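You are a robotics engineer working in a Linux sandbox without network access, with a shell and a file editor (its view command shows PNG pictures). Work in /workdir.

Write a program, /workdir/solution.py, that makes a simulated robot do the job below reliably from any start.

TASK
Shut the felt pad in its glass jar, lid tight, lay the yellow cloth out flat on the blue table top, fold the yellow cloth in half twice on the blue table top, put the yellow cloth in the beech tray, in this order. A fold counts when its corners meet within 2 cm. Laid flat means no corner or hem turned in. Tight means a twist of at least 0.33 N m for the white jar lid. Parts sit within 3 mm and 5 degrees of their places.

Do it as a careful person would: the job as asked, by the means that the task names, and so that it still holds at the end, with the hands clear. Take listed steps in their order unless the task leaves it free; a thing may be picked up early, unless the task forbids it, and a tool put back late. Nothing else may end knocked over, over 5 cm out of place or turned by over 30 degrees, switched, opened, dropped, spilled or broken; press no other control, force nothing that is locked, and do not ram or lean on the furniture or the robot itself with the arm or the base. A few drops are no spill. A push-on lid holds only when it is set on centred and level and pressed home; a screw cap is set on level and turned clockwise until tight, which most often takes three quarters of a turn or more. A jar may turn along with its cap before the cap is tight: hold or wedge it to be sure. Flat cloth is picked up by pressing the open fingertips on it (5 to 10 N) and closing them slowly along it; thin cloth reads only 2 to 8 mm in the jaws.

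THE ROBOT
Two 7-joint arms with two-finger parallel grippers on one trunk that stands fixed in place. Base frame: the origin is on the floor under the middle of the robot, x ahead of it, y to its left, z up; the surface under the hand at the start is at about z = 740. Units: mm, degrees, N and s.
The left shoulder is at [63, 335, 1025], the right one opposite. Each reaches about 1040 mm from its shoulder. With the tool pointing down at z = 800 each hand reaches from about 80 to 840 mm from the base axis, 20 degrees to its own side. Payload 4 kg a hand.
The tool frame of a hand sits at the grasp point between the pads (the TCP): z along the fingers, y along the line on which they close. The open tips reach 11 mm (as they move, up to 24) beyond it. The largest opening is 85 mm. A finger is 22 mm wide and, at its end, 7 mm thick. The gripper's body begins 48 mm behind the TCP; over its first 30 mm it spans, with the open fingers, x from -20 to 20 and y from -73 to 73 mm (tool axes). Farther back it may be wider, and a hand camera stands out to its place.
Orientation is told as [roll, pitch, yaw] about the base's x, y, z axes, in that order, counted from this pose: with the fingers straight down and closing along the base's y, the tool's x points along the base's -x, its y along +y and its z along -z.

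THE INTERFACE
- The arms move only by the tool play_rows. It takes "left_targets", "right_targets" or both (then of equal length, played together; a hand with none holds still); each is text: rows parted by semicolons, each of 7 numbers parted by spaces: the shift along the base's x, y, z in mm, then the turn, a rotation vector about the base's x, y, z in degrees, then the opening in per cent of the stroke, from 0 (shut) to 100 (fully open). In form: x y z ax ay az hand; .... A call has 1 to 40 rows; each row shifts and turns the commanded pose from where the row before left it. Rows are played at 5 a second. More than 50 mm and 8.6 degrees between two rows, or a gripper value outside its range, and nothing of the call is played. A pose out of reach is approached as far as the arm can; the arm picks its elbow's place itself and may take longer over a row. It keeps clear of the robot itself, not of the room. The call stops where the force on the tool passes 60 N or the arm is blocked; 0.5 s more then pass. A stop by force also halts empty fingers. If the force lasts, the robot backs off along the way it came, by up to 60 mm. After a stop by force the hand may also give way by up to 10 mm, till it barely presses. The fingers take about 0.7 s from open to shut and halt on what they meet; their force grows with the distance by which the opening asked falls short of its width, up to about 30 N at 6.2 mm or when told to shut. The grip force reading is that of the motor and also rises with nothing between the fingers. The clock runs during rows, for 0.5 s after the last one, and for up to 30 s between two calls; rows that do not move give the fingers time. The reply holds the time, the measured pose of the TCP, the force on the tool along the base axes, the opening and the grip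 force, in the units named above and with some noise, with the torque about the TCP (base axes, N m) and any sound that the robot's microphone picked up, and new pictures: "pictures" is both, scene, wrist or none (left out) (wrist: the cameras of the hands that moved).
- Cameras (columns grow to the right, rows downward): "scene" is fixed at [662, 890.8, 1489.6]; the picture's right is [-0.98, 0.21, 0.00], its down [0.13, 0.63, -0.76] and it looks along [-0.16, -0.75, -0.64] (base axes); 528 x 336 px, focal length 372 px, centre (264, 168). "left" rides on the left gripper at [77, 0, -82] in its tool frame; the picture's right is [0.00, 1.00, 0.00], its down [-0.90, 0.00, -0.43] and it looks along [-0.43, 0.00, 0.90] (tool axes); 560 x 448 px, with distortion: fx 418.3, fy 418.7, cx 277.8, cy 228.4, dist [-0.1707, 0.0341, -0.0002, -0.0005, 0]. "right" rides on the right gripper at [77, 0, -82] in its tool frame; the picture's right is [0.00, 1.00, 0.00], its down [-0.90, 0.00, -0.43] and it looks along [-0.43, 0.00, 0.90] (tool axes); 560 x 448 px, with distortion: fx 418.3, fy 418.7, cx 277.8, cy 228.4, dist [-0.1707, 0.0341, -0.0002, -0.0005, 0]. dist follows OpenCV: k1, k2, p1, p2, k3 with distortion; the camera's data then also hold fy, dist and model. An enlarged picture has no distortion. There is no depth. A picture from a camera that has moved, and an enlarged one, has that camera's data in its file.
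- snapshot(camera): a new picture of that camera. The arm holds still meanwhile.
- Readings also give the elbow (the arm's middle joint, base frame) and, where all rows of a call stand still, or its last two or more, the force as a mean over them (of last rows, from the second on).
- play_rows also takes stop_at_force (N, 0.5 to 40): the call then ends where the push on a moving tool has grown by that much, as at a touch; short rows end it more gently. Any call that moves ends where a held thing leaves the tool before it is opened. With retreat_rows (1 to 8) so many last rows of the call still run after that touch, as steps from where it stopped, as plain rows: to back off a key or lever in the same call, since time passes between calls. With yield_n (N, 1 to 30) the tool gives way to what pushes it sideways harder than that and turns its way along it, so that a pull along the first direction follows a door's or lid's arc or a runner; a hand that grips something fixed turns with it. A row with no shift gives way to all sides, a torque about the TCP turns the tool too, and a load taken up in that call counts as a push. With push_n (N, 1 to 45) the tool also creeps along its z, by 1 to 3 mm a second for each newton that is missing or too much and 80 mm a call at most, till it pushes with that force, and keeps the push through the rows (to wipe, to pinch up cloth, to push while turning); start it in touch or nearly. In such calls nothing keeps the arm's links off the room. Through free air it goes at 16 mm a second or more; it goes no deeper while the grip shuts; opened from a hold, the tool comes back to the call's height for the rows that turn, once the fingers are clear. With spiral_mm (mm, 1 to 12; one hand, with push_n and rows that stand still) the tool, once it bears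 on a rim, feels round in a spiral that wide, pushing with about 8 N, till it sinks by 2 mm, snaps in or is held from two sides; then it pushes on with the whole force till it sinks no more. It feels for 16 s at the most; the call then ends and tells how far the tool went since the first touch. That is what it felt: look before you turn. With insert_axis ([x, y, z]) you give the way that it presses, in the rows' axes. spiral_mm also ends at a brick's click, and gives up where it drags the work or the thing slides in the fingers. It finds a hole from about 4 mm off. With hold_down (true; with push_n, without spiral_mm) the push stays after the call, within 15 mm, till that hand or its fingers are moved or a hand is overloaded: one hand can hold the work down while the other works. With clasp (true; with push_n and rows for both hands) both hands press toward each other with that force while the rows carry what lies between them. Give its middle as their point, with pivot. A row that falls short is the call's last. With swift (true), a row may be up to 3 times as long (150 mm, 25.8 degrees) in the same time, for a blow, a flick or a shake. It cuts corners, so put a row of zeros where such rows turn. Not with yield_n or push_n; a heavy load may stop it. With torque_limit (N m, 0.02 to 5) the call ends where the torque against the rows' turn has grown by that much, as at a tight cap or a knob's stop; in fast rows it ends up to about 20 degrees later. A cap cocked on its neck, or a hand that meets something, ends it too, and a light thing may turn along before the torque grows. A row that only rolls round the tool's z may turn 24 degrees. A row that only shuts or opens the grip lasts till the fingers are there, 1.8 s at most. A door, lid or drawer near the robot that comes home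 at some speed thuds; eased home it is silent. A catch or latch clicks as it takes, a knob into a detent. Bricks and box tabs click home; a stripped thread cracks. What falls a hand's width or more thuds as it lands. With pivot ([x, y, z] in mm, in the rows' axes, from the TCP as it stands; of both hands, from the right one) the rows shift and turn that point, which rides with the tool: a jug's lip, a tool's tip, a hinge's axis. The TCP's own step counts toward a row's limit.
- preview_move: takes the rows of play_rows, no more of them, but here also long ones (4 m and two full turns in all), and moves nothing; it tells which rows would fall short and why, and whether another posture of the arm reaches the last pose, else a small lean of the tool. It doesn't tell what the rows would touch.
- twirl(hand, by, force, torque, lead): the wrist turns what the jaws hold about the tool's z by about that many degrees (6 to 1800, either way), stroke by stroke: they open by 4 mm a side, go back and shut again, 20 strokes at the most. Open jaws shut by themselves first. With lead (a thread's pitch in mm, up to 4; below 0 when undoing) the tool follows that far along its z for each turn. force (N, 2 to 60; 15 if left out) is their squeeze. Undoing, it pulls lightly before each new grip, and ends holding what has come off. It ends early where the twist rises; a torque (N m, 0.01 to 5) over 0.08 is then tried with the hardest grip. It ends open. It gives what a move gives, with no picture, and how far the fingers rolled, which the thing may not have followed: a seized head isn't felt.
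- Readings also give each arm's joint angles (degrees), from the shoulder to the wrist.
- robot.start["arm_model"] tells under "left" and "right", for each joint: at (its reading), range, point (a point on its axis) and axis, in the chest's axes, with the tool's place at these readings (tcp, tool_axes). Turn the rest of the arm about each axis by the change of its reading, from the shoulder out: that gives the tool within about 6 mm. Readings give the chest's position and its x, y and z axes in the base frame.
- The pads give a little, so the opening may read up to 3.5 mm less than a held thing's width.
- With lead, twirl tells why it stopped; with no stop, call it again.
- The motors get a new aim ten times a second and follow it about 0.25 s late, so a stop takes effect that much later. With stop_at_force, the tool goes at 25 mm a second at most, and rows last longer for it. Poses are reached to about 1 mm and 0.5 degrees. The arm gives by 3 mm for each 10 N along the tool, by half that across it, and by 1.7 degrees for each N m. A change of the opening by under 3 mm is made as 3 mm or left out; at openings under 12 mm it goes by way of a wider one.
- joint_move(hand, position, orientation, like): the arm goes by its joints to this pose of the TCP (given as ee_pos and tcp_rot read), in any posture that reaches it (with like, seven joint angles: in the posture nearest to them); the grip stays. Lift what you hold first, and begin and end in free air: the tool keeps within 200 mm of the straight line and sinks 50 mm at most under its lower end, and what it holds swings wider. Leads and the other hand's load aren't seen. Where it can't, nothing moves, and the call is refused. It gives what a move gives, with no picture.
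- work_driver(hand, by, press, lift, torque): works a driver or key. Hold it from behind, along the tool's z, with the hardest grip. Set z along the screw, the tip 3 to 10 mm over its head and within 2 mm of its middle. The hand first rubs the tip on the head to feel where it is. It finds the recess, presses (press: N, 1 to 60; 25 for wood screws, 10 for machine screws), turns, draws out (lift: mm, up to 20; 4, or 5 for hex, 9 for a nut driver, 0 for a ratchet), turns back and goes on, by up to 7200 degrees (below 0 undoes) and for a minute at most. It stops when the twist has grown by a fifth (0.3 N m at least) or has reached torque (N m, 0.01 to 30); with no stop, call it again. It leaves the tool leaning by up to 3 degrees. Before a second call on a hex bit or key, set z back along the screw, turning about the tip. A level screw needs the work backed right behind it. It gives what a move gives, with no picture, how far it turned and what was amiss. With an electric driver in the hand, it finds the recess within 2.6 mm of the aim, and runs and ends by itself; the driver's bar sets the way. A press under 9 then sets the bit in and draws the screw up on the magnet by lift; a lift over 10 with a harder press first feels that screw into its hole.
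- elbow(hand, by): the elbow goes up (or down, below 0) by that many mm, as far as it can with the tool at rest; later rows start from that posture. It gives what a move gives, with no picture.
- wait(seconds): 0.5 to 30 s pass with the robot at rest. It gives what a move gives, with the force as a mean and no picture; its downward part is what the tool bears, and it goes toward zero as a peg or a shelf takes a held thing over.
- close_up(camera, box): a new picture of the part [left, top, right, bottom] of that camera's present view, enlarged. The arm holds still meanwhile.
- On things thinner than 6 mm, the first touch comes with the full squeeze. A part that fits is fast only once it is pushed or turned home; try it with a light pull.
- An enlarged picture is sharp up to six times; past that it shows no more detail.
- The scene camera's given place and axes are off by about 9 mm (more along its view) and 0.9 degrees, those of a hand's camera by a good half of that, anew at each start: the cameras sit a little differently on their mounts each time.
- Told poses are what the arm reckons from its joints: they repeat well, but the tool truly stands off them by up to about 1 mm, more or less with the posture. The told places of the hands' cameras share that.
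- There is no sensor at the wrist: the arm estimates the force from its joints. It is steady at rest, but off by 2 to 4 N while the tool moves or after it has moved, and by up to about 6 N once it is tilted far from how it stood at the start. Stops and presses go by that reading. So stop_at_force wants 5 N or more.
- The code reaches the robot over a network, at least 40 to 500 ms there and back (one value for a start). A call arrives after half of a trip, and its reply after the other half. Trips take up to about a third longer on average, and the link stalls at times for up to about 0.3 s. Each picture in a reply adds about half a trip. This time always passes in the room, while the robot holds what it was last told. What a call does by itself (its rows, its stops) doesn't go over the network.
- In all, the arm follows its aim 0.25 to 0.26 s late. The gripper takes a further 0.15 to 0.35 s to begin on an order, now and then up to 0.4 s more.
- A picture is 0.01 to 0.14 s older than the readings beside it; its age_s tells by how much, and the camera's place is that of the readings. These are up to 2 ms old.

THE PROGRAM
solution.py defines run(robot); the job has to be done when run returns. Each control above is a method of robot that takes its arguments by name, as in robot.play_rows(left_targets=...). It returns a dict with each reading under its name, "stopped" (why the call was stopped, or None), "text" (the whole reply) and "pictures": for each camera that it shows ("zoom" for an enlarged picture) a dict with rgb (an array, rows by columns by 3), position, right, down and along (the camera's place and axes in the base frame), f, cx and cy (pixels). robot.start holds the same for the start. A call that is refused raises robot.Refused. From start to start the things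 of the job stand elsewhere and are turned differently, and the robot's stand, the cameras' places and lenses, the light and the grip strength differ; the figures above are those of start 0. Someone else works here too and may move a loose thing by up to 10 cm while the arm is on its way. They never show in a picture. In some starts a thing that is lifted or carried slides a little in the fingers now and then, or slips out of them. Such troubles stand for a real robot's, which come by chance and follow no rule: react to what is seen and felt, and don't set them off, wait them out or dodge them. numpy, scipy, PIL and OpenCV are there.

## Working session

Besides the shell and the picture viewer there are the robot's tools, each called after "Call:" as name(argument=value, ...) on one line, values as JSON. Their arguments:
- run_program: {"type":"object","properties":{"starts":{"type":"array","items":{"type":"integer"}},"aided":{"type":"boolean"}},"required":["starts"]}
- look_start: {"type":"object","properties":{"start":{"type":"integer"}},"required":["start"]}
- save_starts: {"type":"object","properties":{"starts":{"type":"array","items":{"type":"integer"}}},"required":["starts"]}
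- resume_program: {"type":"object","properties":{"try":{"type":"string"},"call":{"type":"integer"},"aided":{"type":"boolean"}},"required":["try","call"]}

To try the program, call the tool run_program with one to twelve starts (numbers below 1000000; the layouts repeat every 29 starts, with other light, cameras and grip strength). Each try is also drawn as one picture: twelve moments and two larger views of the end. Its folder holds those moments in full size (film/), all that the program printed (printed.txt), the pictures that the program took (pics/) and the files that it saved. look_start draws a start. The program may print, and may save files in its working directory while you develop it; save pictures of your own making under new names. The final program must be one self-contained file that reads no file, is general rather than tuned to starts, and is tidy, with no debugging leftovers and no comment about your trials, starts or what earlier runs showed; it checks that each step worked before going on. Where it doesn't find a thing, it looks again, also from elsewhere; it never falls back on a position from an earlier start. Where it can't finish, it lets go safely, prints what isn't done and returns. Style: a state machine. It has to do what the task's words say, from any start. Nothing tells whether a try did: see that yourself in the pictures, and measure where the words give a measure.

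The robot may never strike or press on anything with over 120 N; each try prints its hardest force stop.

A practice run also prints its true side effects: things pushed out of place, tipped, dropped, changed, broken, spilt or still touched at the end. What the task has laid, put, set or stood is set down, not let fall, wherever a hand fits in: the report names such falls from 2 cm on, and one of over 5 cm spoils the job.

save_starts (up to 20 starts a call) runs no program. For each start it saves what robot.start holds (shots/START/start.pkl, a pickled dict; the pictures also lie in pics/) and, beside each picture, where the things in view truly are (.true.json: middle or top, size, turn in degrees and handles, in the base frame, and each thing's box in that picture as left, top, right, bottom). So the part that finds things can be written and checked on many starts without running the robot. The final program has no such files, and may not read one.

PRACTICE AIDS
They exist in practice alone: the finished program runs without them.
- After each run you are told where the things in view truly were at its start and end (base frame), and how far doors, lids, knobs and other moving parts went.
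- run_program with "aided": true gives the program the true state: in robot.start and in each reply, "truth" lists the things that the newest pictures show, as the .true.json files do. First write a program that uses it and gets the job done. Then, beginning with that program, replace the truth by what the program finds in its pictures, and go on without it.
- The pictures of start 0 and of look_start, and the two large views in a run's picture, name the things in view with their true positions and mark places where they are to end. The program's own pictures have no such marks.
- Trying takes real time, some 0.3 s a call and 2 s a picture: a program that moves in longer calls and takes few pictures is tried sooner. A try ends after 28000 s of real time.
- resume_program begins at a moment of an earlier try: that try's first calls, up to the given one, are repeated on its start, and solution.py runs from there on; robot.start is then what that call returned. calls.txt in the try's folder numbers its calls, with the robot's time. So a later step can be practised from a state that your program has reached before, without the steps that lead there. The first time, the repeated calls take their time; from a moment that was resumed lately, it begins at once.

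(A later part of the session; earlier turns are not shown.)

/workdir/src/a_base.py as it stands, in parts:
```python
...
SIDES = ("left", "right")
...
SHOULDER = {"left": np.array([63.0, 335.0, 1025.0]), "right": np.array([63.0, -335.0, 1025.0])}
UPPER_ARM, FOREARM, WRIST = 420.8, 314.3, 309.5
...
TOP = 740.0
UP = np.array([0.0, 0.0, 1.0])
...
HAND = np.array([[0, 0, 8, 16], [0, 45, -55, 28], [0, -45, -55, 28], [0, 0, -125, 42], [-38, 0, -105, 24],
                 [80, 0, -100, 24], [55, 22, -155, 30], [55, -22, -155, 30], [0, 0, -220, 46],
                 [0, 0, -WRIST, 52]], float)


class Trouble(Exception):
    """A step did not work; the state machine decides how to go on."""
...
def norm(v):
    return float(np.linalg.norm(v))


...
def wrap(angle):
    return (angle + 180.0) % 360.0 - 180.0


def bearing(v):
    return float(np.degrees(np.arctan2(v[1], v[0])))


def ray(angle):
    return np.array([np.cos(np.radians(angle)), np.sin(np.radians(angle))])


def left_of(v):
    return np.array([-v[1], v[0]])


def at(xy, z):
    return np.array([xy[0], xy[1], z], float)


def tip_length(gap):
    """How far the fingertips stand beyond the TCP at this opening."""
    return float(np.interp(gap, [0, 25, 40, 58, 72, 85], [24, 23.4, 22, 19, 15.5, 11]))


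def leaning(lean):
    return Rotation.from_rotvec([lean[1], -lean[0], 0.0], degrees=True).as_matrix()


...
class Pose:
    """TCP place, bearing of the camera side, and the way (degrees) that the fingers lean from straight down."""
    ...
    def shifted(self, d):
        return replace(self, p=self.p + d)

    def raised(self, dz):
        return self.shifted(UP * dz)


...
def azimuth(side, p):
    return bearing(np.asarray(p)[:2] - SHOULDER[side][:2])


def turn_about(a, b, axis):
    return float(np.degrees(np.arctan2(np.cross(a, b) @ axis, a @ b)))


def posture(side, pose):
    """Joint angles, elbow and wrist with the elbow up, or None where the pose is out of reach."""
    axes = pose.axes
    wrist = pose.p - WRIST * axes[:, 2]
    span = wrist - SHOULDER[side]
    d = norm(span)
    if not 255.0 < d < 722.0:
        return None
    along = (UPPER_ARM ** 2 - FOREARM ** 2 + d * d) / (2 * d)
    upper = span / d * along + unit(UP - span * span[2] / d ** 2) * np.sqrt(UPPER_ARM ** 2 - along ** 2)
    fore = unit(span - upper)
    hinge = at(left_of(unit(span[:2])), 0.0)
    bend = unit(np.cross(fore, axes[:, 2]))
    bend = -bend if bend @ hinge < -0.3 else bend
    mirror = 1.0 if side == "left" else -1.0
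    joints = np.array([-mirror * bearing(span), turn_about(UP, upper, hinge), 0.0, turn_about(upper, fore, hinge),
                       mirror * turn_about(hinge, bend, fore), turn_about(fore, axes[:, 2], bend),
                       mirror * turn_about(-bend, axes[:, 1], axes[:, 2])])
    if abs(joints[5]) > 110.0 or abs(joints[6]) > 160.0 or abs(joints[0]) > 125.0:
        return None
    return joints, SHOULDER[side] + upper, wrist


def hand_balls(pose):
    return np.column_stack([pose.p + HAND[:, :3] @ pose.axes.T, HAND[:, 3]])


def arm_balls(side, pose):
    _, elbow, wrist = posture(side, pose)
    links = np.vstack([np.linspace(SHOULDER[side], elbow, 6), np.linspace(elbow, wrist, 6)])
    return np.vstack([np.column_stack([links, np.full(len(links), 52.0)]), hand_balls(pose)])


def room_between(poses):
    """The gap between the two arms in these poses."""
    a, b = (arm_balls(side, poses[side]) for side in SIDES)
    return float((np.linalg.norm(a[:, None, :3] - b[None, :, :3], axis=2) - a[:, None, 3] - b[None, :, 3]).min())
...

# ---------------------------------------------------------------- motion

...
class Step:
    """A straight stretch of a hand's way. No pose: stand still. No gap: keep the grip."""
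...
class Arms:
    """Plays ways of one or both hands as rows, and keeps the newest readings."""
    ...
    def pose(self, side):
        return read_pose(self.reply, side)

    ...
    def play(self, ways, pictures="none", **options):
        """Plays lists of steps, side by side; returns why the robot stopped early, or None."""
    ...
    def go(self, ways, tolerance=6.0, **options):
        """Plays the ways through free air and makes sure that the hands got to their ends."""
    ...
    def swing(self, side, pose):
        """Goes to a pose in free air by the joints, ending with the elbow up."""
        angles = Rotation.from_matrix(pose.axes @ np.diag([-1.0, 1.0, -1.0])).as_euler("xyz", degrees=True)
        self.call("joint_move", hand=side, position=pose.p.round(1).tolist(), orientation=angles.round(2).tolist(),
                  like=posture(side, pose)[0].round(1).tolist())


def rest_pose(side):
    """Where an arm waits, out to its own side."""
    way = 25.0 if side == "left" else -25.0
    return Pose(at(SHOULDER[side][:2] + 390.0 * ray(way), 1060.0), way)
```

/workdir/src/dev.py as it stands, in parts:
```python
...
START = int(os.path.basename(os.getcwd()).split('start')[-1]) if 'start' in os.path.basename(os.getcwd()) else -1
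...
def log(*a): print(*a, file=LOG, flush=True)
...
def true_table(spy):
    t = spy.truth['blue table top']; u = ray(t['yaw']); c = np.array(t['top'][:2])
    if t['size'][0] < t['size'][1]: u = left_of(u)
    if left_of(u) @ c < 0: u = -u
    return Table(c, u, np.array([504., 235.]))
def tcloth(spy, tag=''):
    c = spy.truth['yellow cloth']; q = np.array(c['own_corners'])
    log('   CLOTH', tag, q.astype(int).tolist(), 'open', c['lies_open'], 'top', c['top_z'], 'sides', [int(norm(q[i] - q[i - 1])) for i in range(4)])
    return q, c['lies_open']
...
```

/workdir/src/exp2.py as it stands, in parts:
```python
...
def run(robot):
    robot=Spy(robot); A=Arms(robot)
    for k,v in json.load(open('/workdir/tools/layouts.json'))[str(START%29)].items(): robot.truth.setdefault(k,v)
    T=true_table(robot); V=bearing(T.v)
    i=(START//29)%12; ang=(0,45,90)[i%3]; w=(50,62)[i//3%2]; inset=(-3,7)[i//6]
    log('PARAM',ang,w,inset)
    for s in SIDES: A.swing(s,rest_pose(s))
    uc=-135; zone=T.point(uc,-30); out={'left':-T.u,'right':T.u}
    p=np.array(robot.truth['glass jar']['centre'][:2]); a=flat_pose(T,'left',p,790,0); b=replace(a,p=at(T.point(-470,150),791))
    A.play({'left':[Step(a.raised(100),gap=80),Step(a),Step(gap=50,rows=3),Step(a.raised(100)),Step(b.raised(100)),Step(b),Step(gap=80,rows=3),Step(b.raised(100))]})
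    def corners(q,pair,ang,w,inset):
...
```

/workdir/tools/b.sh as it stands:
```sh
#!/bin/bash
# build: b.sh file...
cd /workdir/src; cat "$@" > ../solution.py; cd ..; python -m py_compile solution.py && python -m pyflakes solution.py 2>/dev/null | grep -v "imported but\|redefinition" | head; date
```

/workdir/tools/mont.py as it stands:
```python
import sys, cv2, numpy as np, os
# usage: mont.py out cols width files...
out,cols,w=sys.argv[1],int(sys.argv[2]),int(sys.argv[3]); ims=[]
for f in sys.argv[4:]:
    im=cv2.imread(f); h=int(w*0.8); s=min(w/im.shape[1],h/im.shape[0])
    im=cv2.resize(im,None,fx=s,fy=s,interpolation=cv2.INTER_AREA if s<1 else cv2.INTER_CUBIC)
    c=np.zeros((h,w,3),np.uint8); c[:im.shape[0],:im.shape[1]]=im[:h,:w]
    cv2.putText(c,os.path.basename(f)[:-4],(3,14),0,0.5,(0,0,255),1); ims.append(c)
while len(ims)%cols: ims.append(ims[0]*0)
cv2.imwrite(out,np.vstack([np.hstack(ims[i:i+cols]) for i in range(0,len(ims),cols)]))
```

View /workdir/out/m.png

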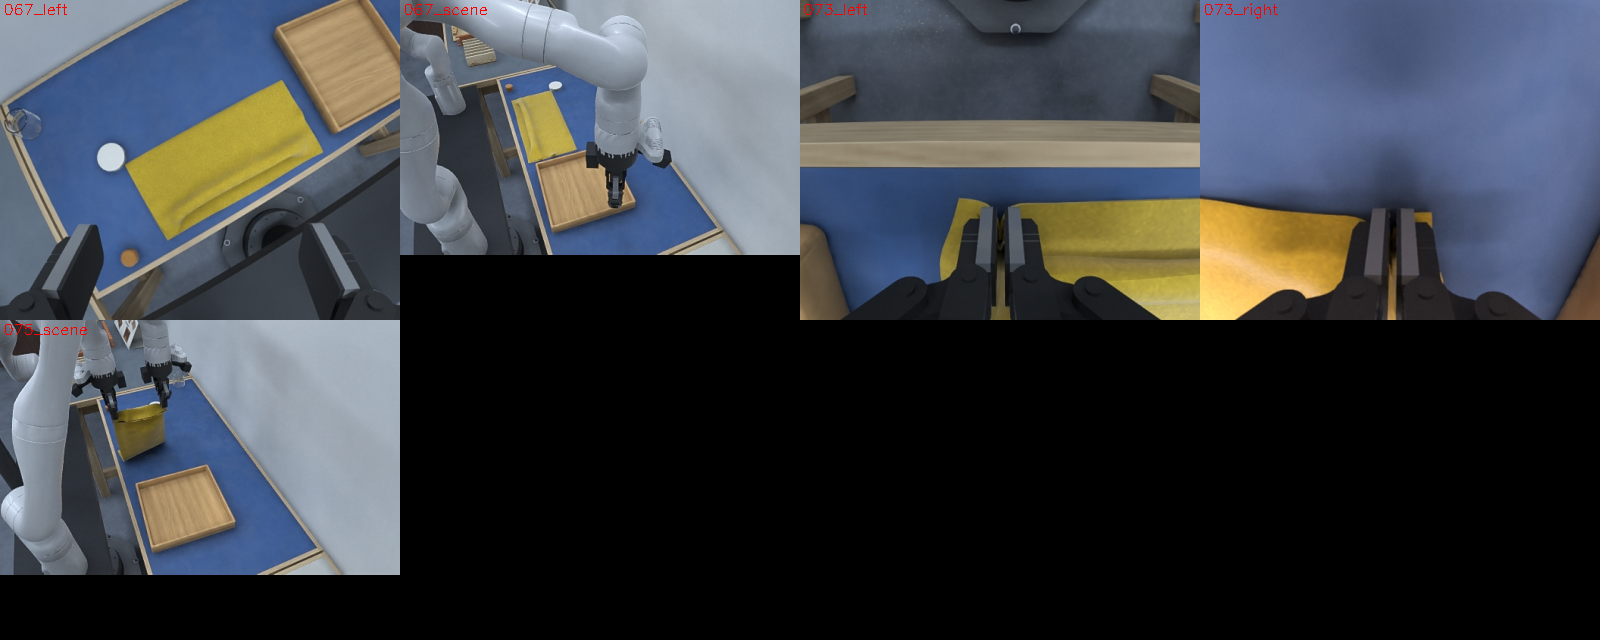

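```bash
cd /workdir; python - <<'EOF'
s=open('src/a_base.py').read()
a=s.index('def turn_about(a, b, axis):'); b=s.index('# ---------------------------------------------------------------- motion')
new='''def turn_about(a, b, axis):
    return np.degrees(np.arctan2((np.cross(a, b) * axis).sum(-1), (a * b).sum(-1)))


def units(vectors):
    return vectors / np.maximum(np.linalg.norm(vectors, axis=-1, keepdims=True), 1e-9)


def postures(side, poses):
    """For each pose, with the elbow up: whether the arm reaches it, its joint angles, and balls that enclose it."""
    p, axes = np.array([pose.p for pose in poses]), np.array([pose.axes for pose in poses])
    span = p - WRIST * axes[:, :, 2] - SHOULDER[side]
    d = np.linalg.norm(span, axis=1, keepdims=True)
    along = np.clip((UPPER_ARM ** 2 - FOREARM ** 2 + d * d) / (2 * d), 0.0, UPPER_ARM)
    upper = span / d * along + units(UP - span * span[:, 2:] / d ** 2) * np.sqrt(UPPER_ARM ** 2 - along ** 2)
    fore = units(span - upper)
    hinge = units(np.cross(UP, span))
    bend = units(np.cross(fore, axes[:, :, 2]))
    bend[(bend * hinge).sum(1) < -0.3] *= -1.0
    mirror = 1.0 if side == "left" else -1.0
    joints = np.column_stack([
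        -mirror * np.degrees(np.arctan2(span[:, 1], span[:, 0])), turn_about(UP, upper, hinge), np.zeros(len(p)),
        turn_about(upper, fore, hinge), mirror * turn_about(hinge, bend, fore), turn_about(fore, axes[:, :, 2], bend),
        mirror * turn_about(-bend, axes[:, :, 1], axes[:, :, 2])])
    reached = (d[:, 0] > 255.0) & (d[:, 0] < 722.0) & (np.abs(joints[:, [0, 5, 6]]) < [125.0, 110.0, 160.0]).all(1)
    links = [SHOULDER[side] + upper * part for part in (0.4, 0.6, 0.8, 1.0)]
    links += [SHOULDER[side] + upper + (span - upper) * part for part in (0.2, 0.4, 0.6, 0.8)]
    centres = np.concatenate([p[:, None] + np.einsum("nij,kj->nki", axes, HAND[:, :3]), np.stack(links, 1)], 1)
    return reached, joints, centres


def arm_gaps(left, right):
    """The gap between the two arms, for each pairing of their balls."""
    apart = np.linalg.norm(left[:, None, :, None] - right[None, :, None, :], axis=-1)
    return (apart - RADII[:, None] - RADII[None, :]).min(axis=(2, 3))


@dataclass
class Table:
    """The blue top: u runs along it to the right, v away from the robot, where a wall stands behind it."""
    centre: np.ndarray
    u: np.ndarray
    half: np.ndarray

    @property
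    def v(self):
        return left_of(self.u)

    def point(self, u, v):
        return self.centre + u * self.u + v * self.v

    def local(self, xy):
        return (np.asarray(xy, float)[..., :2] - self.centre) @ np.array([self.u, self.v]).T

    def margin(self, xy):
        """How far inside of the top's edges the outermost of these points lies."""
        return float((self.half - np.abs(self.local(xy))).min())

    def possible(self, side, poses):
        """Those of the poses that the arm reaches, off the wall, the top and its own stand; with joints and balls."""
        if not poses:
            return []
        reached, joints, balls = postures(side, poses)
        off_wall = (self.local(balls)[:, :, 1] + RADII).max(1) < self.half[1]
        off_top = (balls[:, 1:, 2] - RADII[1:]).min(1) > TOP + 2.0
        off_stand = (np.maximum(balls[:, :, 0] - STAND[0], balls[:, :, 2] - STAND[1]) > RADII).all(1)
        return [(poses[i], joints[i], balls[i]) for i in np.flatnonzero(reached & off_wall & off_top & off_stand)]

    def first(self, side, poses):
        """The first possible one of the poses, or None."""
        return next((found[0] for found in self.possible(side, poses)), None)

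    def reach(self, side, p, heading):
        """The pose at p that leans least, or None."""
        toward = ray(azimuth(side, p))
        return self.first(side, [Pose(p, heading, toward * tilt) for tilt in sorted(range(-24, 61, 4), key=abs)])

    def pair(self, choices):
        """Of the poses on offer for each hand, the two that lean least and keep the arms apart; or None."""
        found = [self.possible(side, choices[side]) for side in SIDES]
        if not all(found):
            return None
        leans = [np.array([norm(item[0].lean) for item in items]) for items in found]
        gaps = arm_gaps(*(np.array([item[2] for item in items]) for items in found))
        cost = leans[0][:, None] + leans[1][None, :] + np.clip(40.0 - gaps, 0.0, None) + 1e6 * (gaps < 12.0)
        i, j = np.unravel_index(cost.argmin(), cost.shape)
        return None if cost[i, j] >= 1e6 else {"left": found[0][i][0], "right": found[1][j][0]}


'''
s=s[:a]+new+s[b:]
s=s.replace('''                 [0, 0, -WRIST, 52]], float)
''','''                 [0, 0, -WRIST, 52]], float)
RADII = np.concatenate([HAND[:, 3], np.full(8, 50.0)])
STAND = (165.0, 900.0)  # the front and the top of the plate that the arms stand on
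''').replace("like=posture(side, pose)[0].round(1).tolist())","like=postures(side, [pose])[1][0].round(1).tolist())")
s=s.replace('''def leaning(lean):
    return Rotation.from_rotvec([lean[1], -lean[0], 0.0], degrees=True).as_matrix()
''','''def leaning(lean):
    return cv2.Rodrigues(np.radians([lean[1], -lean[0], 0.0]))[0]
''')
open('src/a_base.py','w').write(s)
EOF
python - <<'EOF'
import json,numpy as np,cv2
# front of the robot's plate from a wrist view
j=json.load(open('/workdir/runs/016_start239/pics/067_left.json'))
K=np.array([[j['f'],0,j['cx']],[0,j['fy'],j['cy']],[0,0,1]])
for px in ((365,395),(540,278),(300,440)):
    x=cv2.undistortPoints(np.array([[px]],float),K,np.array(j['dist']))[0,0]
    d=x[0]*np.array(j['right'])+x[1]*np.array(j['down'])+np.array(j['along']); p=np.array(j['position'])
    print(p+d*(896-p[2])/d[2])
EOF
cat > src/explib.py <<'EOF'
def look(A,T,side,xy,tag,height=600):
    a=azimuth(side,xy); cam=at(xy-ray(a)*170,TOP+height)
    P=[Pose(cam,a,ray(a)*t) for t in (32,38,44,50)]; P=T.first(side,[p.shifted(-p.axes@np.array([77,0,-82.])) for p in P])
    A.go({side:[Step(P,gap=85)]},pictures='both')
    return tcloth(A.robot,tag)
def touching(xy,heading,gap,z=TOP+1):
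    out=[]
    for t in sorted(np.arange(-45,46,7.5),key=abs):
        P=Pose(at(xy,0),heading,ray(heading)*t); out.append(replace(P,p=at(xy,z+11*np.sin(np.radians(abs(t))))-P.axes[:,2]*tip_length(gap)))
    return out
def hovering(side,p,heading,away):
    r=ray(azimuth(side,p))
    return [Pose(p,heading,r*a-away*b) for a in (0,10,-12,20,30,40,50,60) for b in (0,12,24)]
def held(T,mid,angle,sep,z,rel,gap=None):
    e=ray(angle); ch={}
    for s,k in(('left',-1),('right',1)):
        xy=mid+k*e*sep/2
        ch[s]=hovering(s,at(xy,z),angle+rel[s],k*e) if gap is None else touching(xy,angle+rel[s],gap,z)
    return T.pair(ch)
def pinch2(A,T,P,dirs,w,push=7):
    A.go({s:[Step(P[s].raised(90),gap=w),Step(P[s].raised(15))] for s in P})
    A.play({s:[Step(P[s].raised(4),speed=60)] for s in P},stop_at_force=8)
    A.play({s:[Step(rows=3)] for s in P},push_n=push)
    A.play({s:[Step(A.pose(s).shifted(at(dirs[s]*(w-14)/2,tip_length(14)-tip_length(w))),gap=14,rows=6,ramp=True),Step(gap=0,rows=2)] for s in P},push_n=push,pictures='wrist')
def release(A,T,outs,w,press,extra=0):
    A.play({s:[Step(rows=4)] for s in outs},push_n=press)
    A.play({s:[Step(A.pose(s).shifted(at(outs[s]*w/2,tip_length(w)-24)),gap=w,rows=6,ramp=True),Step(A.pose(s).shifted(at(outs[s]*(w/2+extra),tip_length(w)-24)),rows=2)] for s in outs},push_n=press)
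    A.play({s:[Step(A.pose(s).raised(90))] for s in outs},pictures='wrist')
def park(A): A.play({'right':[Step(rest_pose('right'))],'left':[Step(A.pose('left').raised(100))]})
def table_of(robot):
    for k,v in json.load(open('/workdir/tools/layouts.json'))[str(START%29)].items(): robot.truth.setdefault(k,v)
    return true_table(robot)
EOF
cat > src/exp3.py <<'EOF'
@guarded
def run(robot):
    A=Arms(robot); T=table_of(robot); w=50; uc=-130; zone=T.point(uc,-100); U=bearing(T.u)
    near=np.array([292.,-85+32]); far=np.array([450.,-88+32]); d=np.array([0,1.])
    best=None
    for xy in ({'left':near,'right':far},{'left':far,'right':near}):
        a0=bearing(xy['right']-xy['left']); sep=norm(near-far)
        for hl in (0,180):
            for hr in (0,180):
                P=T.pair({'left':touching(xy['left'],hl,w),'right':touching(xy['right'],hr,w)}); rel={'left':hl-a0,'right':hr-a0}
                if not P: continue
                path=[held(T,(near+far)/2*(1-a)+zone*a,a0+wrap(U-a0)*a,sep,1015+130*a,rel) for a in (0,.25,.5,.75,1)]
                if not all(path): continue
                c=sum(norm(p.lean) for q in path+[P] for p in q.values())
                log(a0,hl,hr,c)
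                if best is None or c<best[0]: best=(c,P,path,rel,a0)
    c,P,path,rel,a0=best; log(P)
    A.go({s:[Step(P[s].raised(200))] for s in ['right']})
    pinch2(A,T,P,{s:d for s in SIDES},w)
    body=ray(bearing(d)+U-a0); sg=np.sign(body@T.v); log('body',body)
    def carry(*pts):
        Q=[(held(T,T.point(uc,v),U,sep,z,rel,0 if z<750 else None),sp) for v,z,sp in pts]; log([q[0] is not None for q in Q])
        return {s:[Step(q[s],speed=sp) for q,sp in Q] for s in SIDES}
    A.play({s:[Step(A.pose(s).raised(60))]+[Step(q[s]) for q in path] for s in SIDES},pictures='scene')
    e0=57; L=372-e0
    if sg>0:
        A.play(carry((-250,1150,200),(-250,980,200),(-80,800,200),(-195+L,785,150)),pictures='scene'); q,_=tcloth(robot,'flipped'); v0=np.sort(T.local(q)[:,1])[:2].mean()
    else:
        A.play(carry((170,1130,200),(-160,790,150)),pictures='scene'); q,_=tcloth(robot,'flipped'); v0=np.sort(T.local(q)[:,1])[2:].mean()
    A.play(carry((v0+sg*L*.6,890,150),(v0+sg*L*.4,890,150)),pictures='both')
    A.play(carry((v0+sg*(e0+25),795,150),(v0+sg*e0,749,60)),pictures='both'); tcloth(robot,'folded, held')
    release(A,T,{s:-body for s in SIDES},w,4); park(A); q,_=look(A,T,'left',zone,'fold2')
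EOF
tools/b.sh a_base.py dev.py explib.py exp3.py
```

```text
[168.43593177 166.30710088 896.        ]
[167.80722091 -72.52073431 896.        ]
[162.5014143 249.5807032 896.       ]
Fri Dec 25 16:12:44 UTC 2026
```

Call:
resume_program(try="015_start239", call=47, aided=true)

```text
start 239: the program ran to its end; ended at 222 s after 15 calls; force stops 0; side effects: none; picture: runs/017_start239/film.png
truly, at the start (base frame, mm): glass jar middle [381.0, 299.0, 770.0], turned 128.0 degrees; felt pad middle [298.0, 364.0, 752.0], turned 154.0 degrees; white jar lid middle [493.0, 299.0, 747.0], turned -155.0 degrees; yellow cloth middle [469.0, 27.0, 766.0], its own corners [[457.0, 13.0, 741.0], [423.0, -101.0, 741.0], [555.0, -61.0, 741.0], [531.0, 160.0, 741.0]], 27% lying open; blue table top top [500.0, -40.0, 740.0], turned 90.0 degrees; cloth tray top [421.0, -255.0, 746.0], turned -93.0 degrees; beech tray middle [421.0, -255.0, 757.0], turned -93.0 degrees
truly, at the end (base frame, mm): glass jar middle [651.0, 430.0, 770.0], turned 128.0 degrees; felt pad middle [298.0, 364.0, 752.0], turned 154.0 degrees; white jar lid middle [494.0, 299.0, 747.0], turned -155.0 degrees; yellow cloth middle [443.0, 78.0, 755.0], its own corners [[433.0, 35.0, 771.0], [423.0, 15.0, 759.0], [488.0, 34.0, 741.0], [538.0, 52.0, 742.0]], 20% lying open; blue table top top [500.0, -40.0, 740.0], turned 90.0 degrees; cloth tray top [421.0, -257.0, 746.0], turned -93.0 degrees; beech tray middle [421.0, -257.0, 757.0], turned -93.0 degrees
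```

```bash
cd /workdir; cut -c1-230 runs/017_start239/log.txt; python tools/mont.py out/m.png 4 400 $(ls runs/017_start239/pics/*.png | tail -n +3)
```

```text
-1.0877638403840888 0 0 142.5
-1.0877638403840888 0 180 250.70814193909206
178.9122361596159 0 0 142.5
178.9122361596159 0 180 62.454840536324156
178.9122361596159 180 0 243.98146926843455
178.9122361596159 180 180 172.4718367978956
{'left': Pose(p=array([450. , -56. , 761.3]), heading=0, lean=array([0., 0.])), 'right': Pose(p=array([292. , -53. , 761.3]), heading=180, lean=array([-0.,  0.]))}
[1] 167.3s 28r run<run  |r [290.1 -55.2 962.2] h180 l[0 0] F[-0.8  1.  -1.5] Mz0.05 gap 85.2/0
[2] 172.9s 13r pinch2<run  |l [449.7 -56.1 775.8] h-0 l[0 0] F[-0.9 -0.6  0.6] Mz-0.06 gap 50.4/0 |r [292.8 -52.7 776.2] h-180 l[0 0] F[-1.1  1.1 -0.3] Mz0.09 gap 50.4/0
[3] 174.1s 1r pinch2<run {'stop_at_force': 8} |l [450.2 -56.  765.2] h-0 l[0 0] F[-0.7 -1.5  1.1] Mz0.19 gap 50.4/0 |r [291.8 -53.3 765.5] h-180 l[0 0] F[-0.7  0.4 -0.8] Mz0.1 gap 50.4/0
[4] 175.3s 3r pinch2<run {'push_n': 7} |l [450.6 -56.5 763.5] h-0 l[0 0] F[-0.5 -0.5  4.7] Mz0.05 gap 50.4/1 |r [292.2 -53.  762.8] h-180 l[0 0] F[-2.9 -0.9  9.3] Mz0.06 gap 51.1/2
[5] 182.3s 8r pinch2<run {'pictures': 'wrist', 'push_n': 7} |l [450.6 -40.  766.7] h-0 l[ 0 -1] F[-2.4 -1.3  6.7] Mz0.02 gap 4.0/30 |r [292.6 -34.7 766.5] h-180 l[1 0] F[-0.4  0.2  6.6] Mz0.04 gap 3.6/8
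body [-1. -0.]
[6] 191.4s 40r run<run  |l [ 431.2   96.9 1090.9] h56 l[-1  0] F[-4.  -7.7  0.9] Mz0.07 gap 3.6/29 |r [ 343.6  -27.6 1093.1] h68 l[20 22] F[ 3.2  7.  -1.2] Mz0.01 gap 3.6/8
[7] 197.4s 27r run<run {'pictures': 'scene'} |l [ 399.   159.8 1140.4] h91 l[-1 -2] F[ -0.7 -25.9  -1.2] Mz0.01 gap 3.6/30 |r [ 393.2   22.1 1143.3] h-88 l[0 2] F[-1.2 25.4  0. ] Mz0.09 gap 3.6/8
[True, True]
[8] 202.7s 23r run<run {'pictures': 'scene'} |l [346.7 165.9 793.2] h92 l[ 1 -1] F[  1.3 -30.2  -0.6] Mz0.27 gap 3.6/30 |r [346.6  23.8 795.8] h-89 l[1 2] F[-0.8 30.4  2. ] Mz0.12 gap 4.0/9
   CLOTH flipped [[343, 42, 764], [347, 46, 774], [515, 33, 767], [560, 48, 741]] open 0.26 top 783.0 sides [218, 11, 168, 54]
[True, True]
[9] 205.3s 7r run<run {'pictures': 'both'} |l [409.7 162.8 890. ] h91 l[ 0 -1] F[ -0.2 -10.7   1.3] Mz0.16 gap 3.6/30 |r [413.7  27.2 891.6] h-89 l[1 3] F[-2.   8.7  0. ] Mz-0.01 gap 3.6/8
      ! stops so far: 1 | stopped in row 7 (right hand): the arm was blocked; the commanded pose is now the measured one
[True, True]
[10] 207.5s 7r run<run {'pictures': 'both'} |l [481.  161.  777.6] h91 l[ 0 -1] F[ -0.6 -19.4   6.7] Mz0.1 gap 4.3/30 |r [480.4  19.8 778.7] h-89 l[0 1] F[-1.4 19.3  3.6] Mz-0.04 gap 3.6/8
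      ! stops so far: 1
   CLOTH folded, held [[469, 37, 751], [480, 41, 757], [488, 32, 742], [537, 55, 742]] open 0.2 top 787.0 sides [70, 13, 19, 54]
[11] 209.1s 4r release<run {'push_n': 4} |l [480.4 161.6 778.5] h91 l[ 0 -1] F[ -1.1 -21.9   3.7] Mz0.15 gap 4.3/30 |r [480.4  19.9 778.4] h-89 l[1 1] F[-1.4 19.3  4. ] Mz-0.04 gap 3.6/9
      ! stops so far: 1
[12] 211.3s 8r release<run {'push_n': 4} |l [504.8 173.5 766.8] h91 l[0 1] F[-1.9 -1.1  2.4] Mz0.04 gap 49.9/0 |r [506.1   6.  767. ] h-89 l[ 0 -1] F[-0.7  0.3 -0.1] Mz0.11 gap 49.9/0
      ! stops so far: 1
[13] 213.1s 2r release<run {'pictures': 'wrist'} |l [504.8 174.  856.5] h91 l[0 1] F[-1.2 -1.7  0.1] Mz0.09 gap 49.9/0 |r [506.5   6.2 856.8] h-89 l[ 0 -1] F[-0.9  1.8 -0.7] Mz0.02 gap 49.6/0
      ! stops so far: 1
[14] 217.3s 13r park<run  |l [504.9 173.8 957.2] h91 l[0 1] F[-1.4 -0.9  2.8] Mz0.04 gap 49.9/0 |r [ 416.4 -498.5 1059.4] h-25 l[0 0] F[-0.9  0.3 -0.4] Mz-0.05 gap 49.6/0
      ! stops so far: 1
[15] 221.5s 18r look<run {'pictures': 'both'} |l [ 245.2  203.5 1229.3] h-36 l[ 26 -19] F[ 0.9 -0.4  1.3] Mz0.21 gap 84.8/0
      ! stops so far: 1
   CLOTH fold2 [[433, 35, 771], [423, 15, 759], [488, 34, 741], [538, 52, 742]] open 0.2 top 799.0 sides [110, 25, 70, 53]
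```

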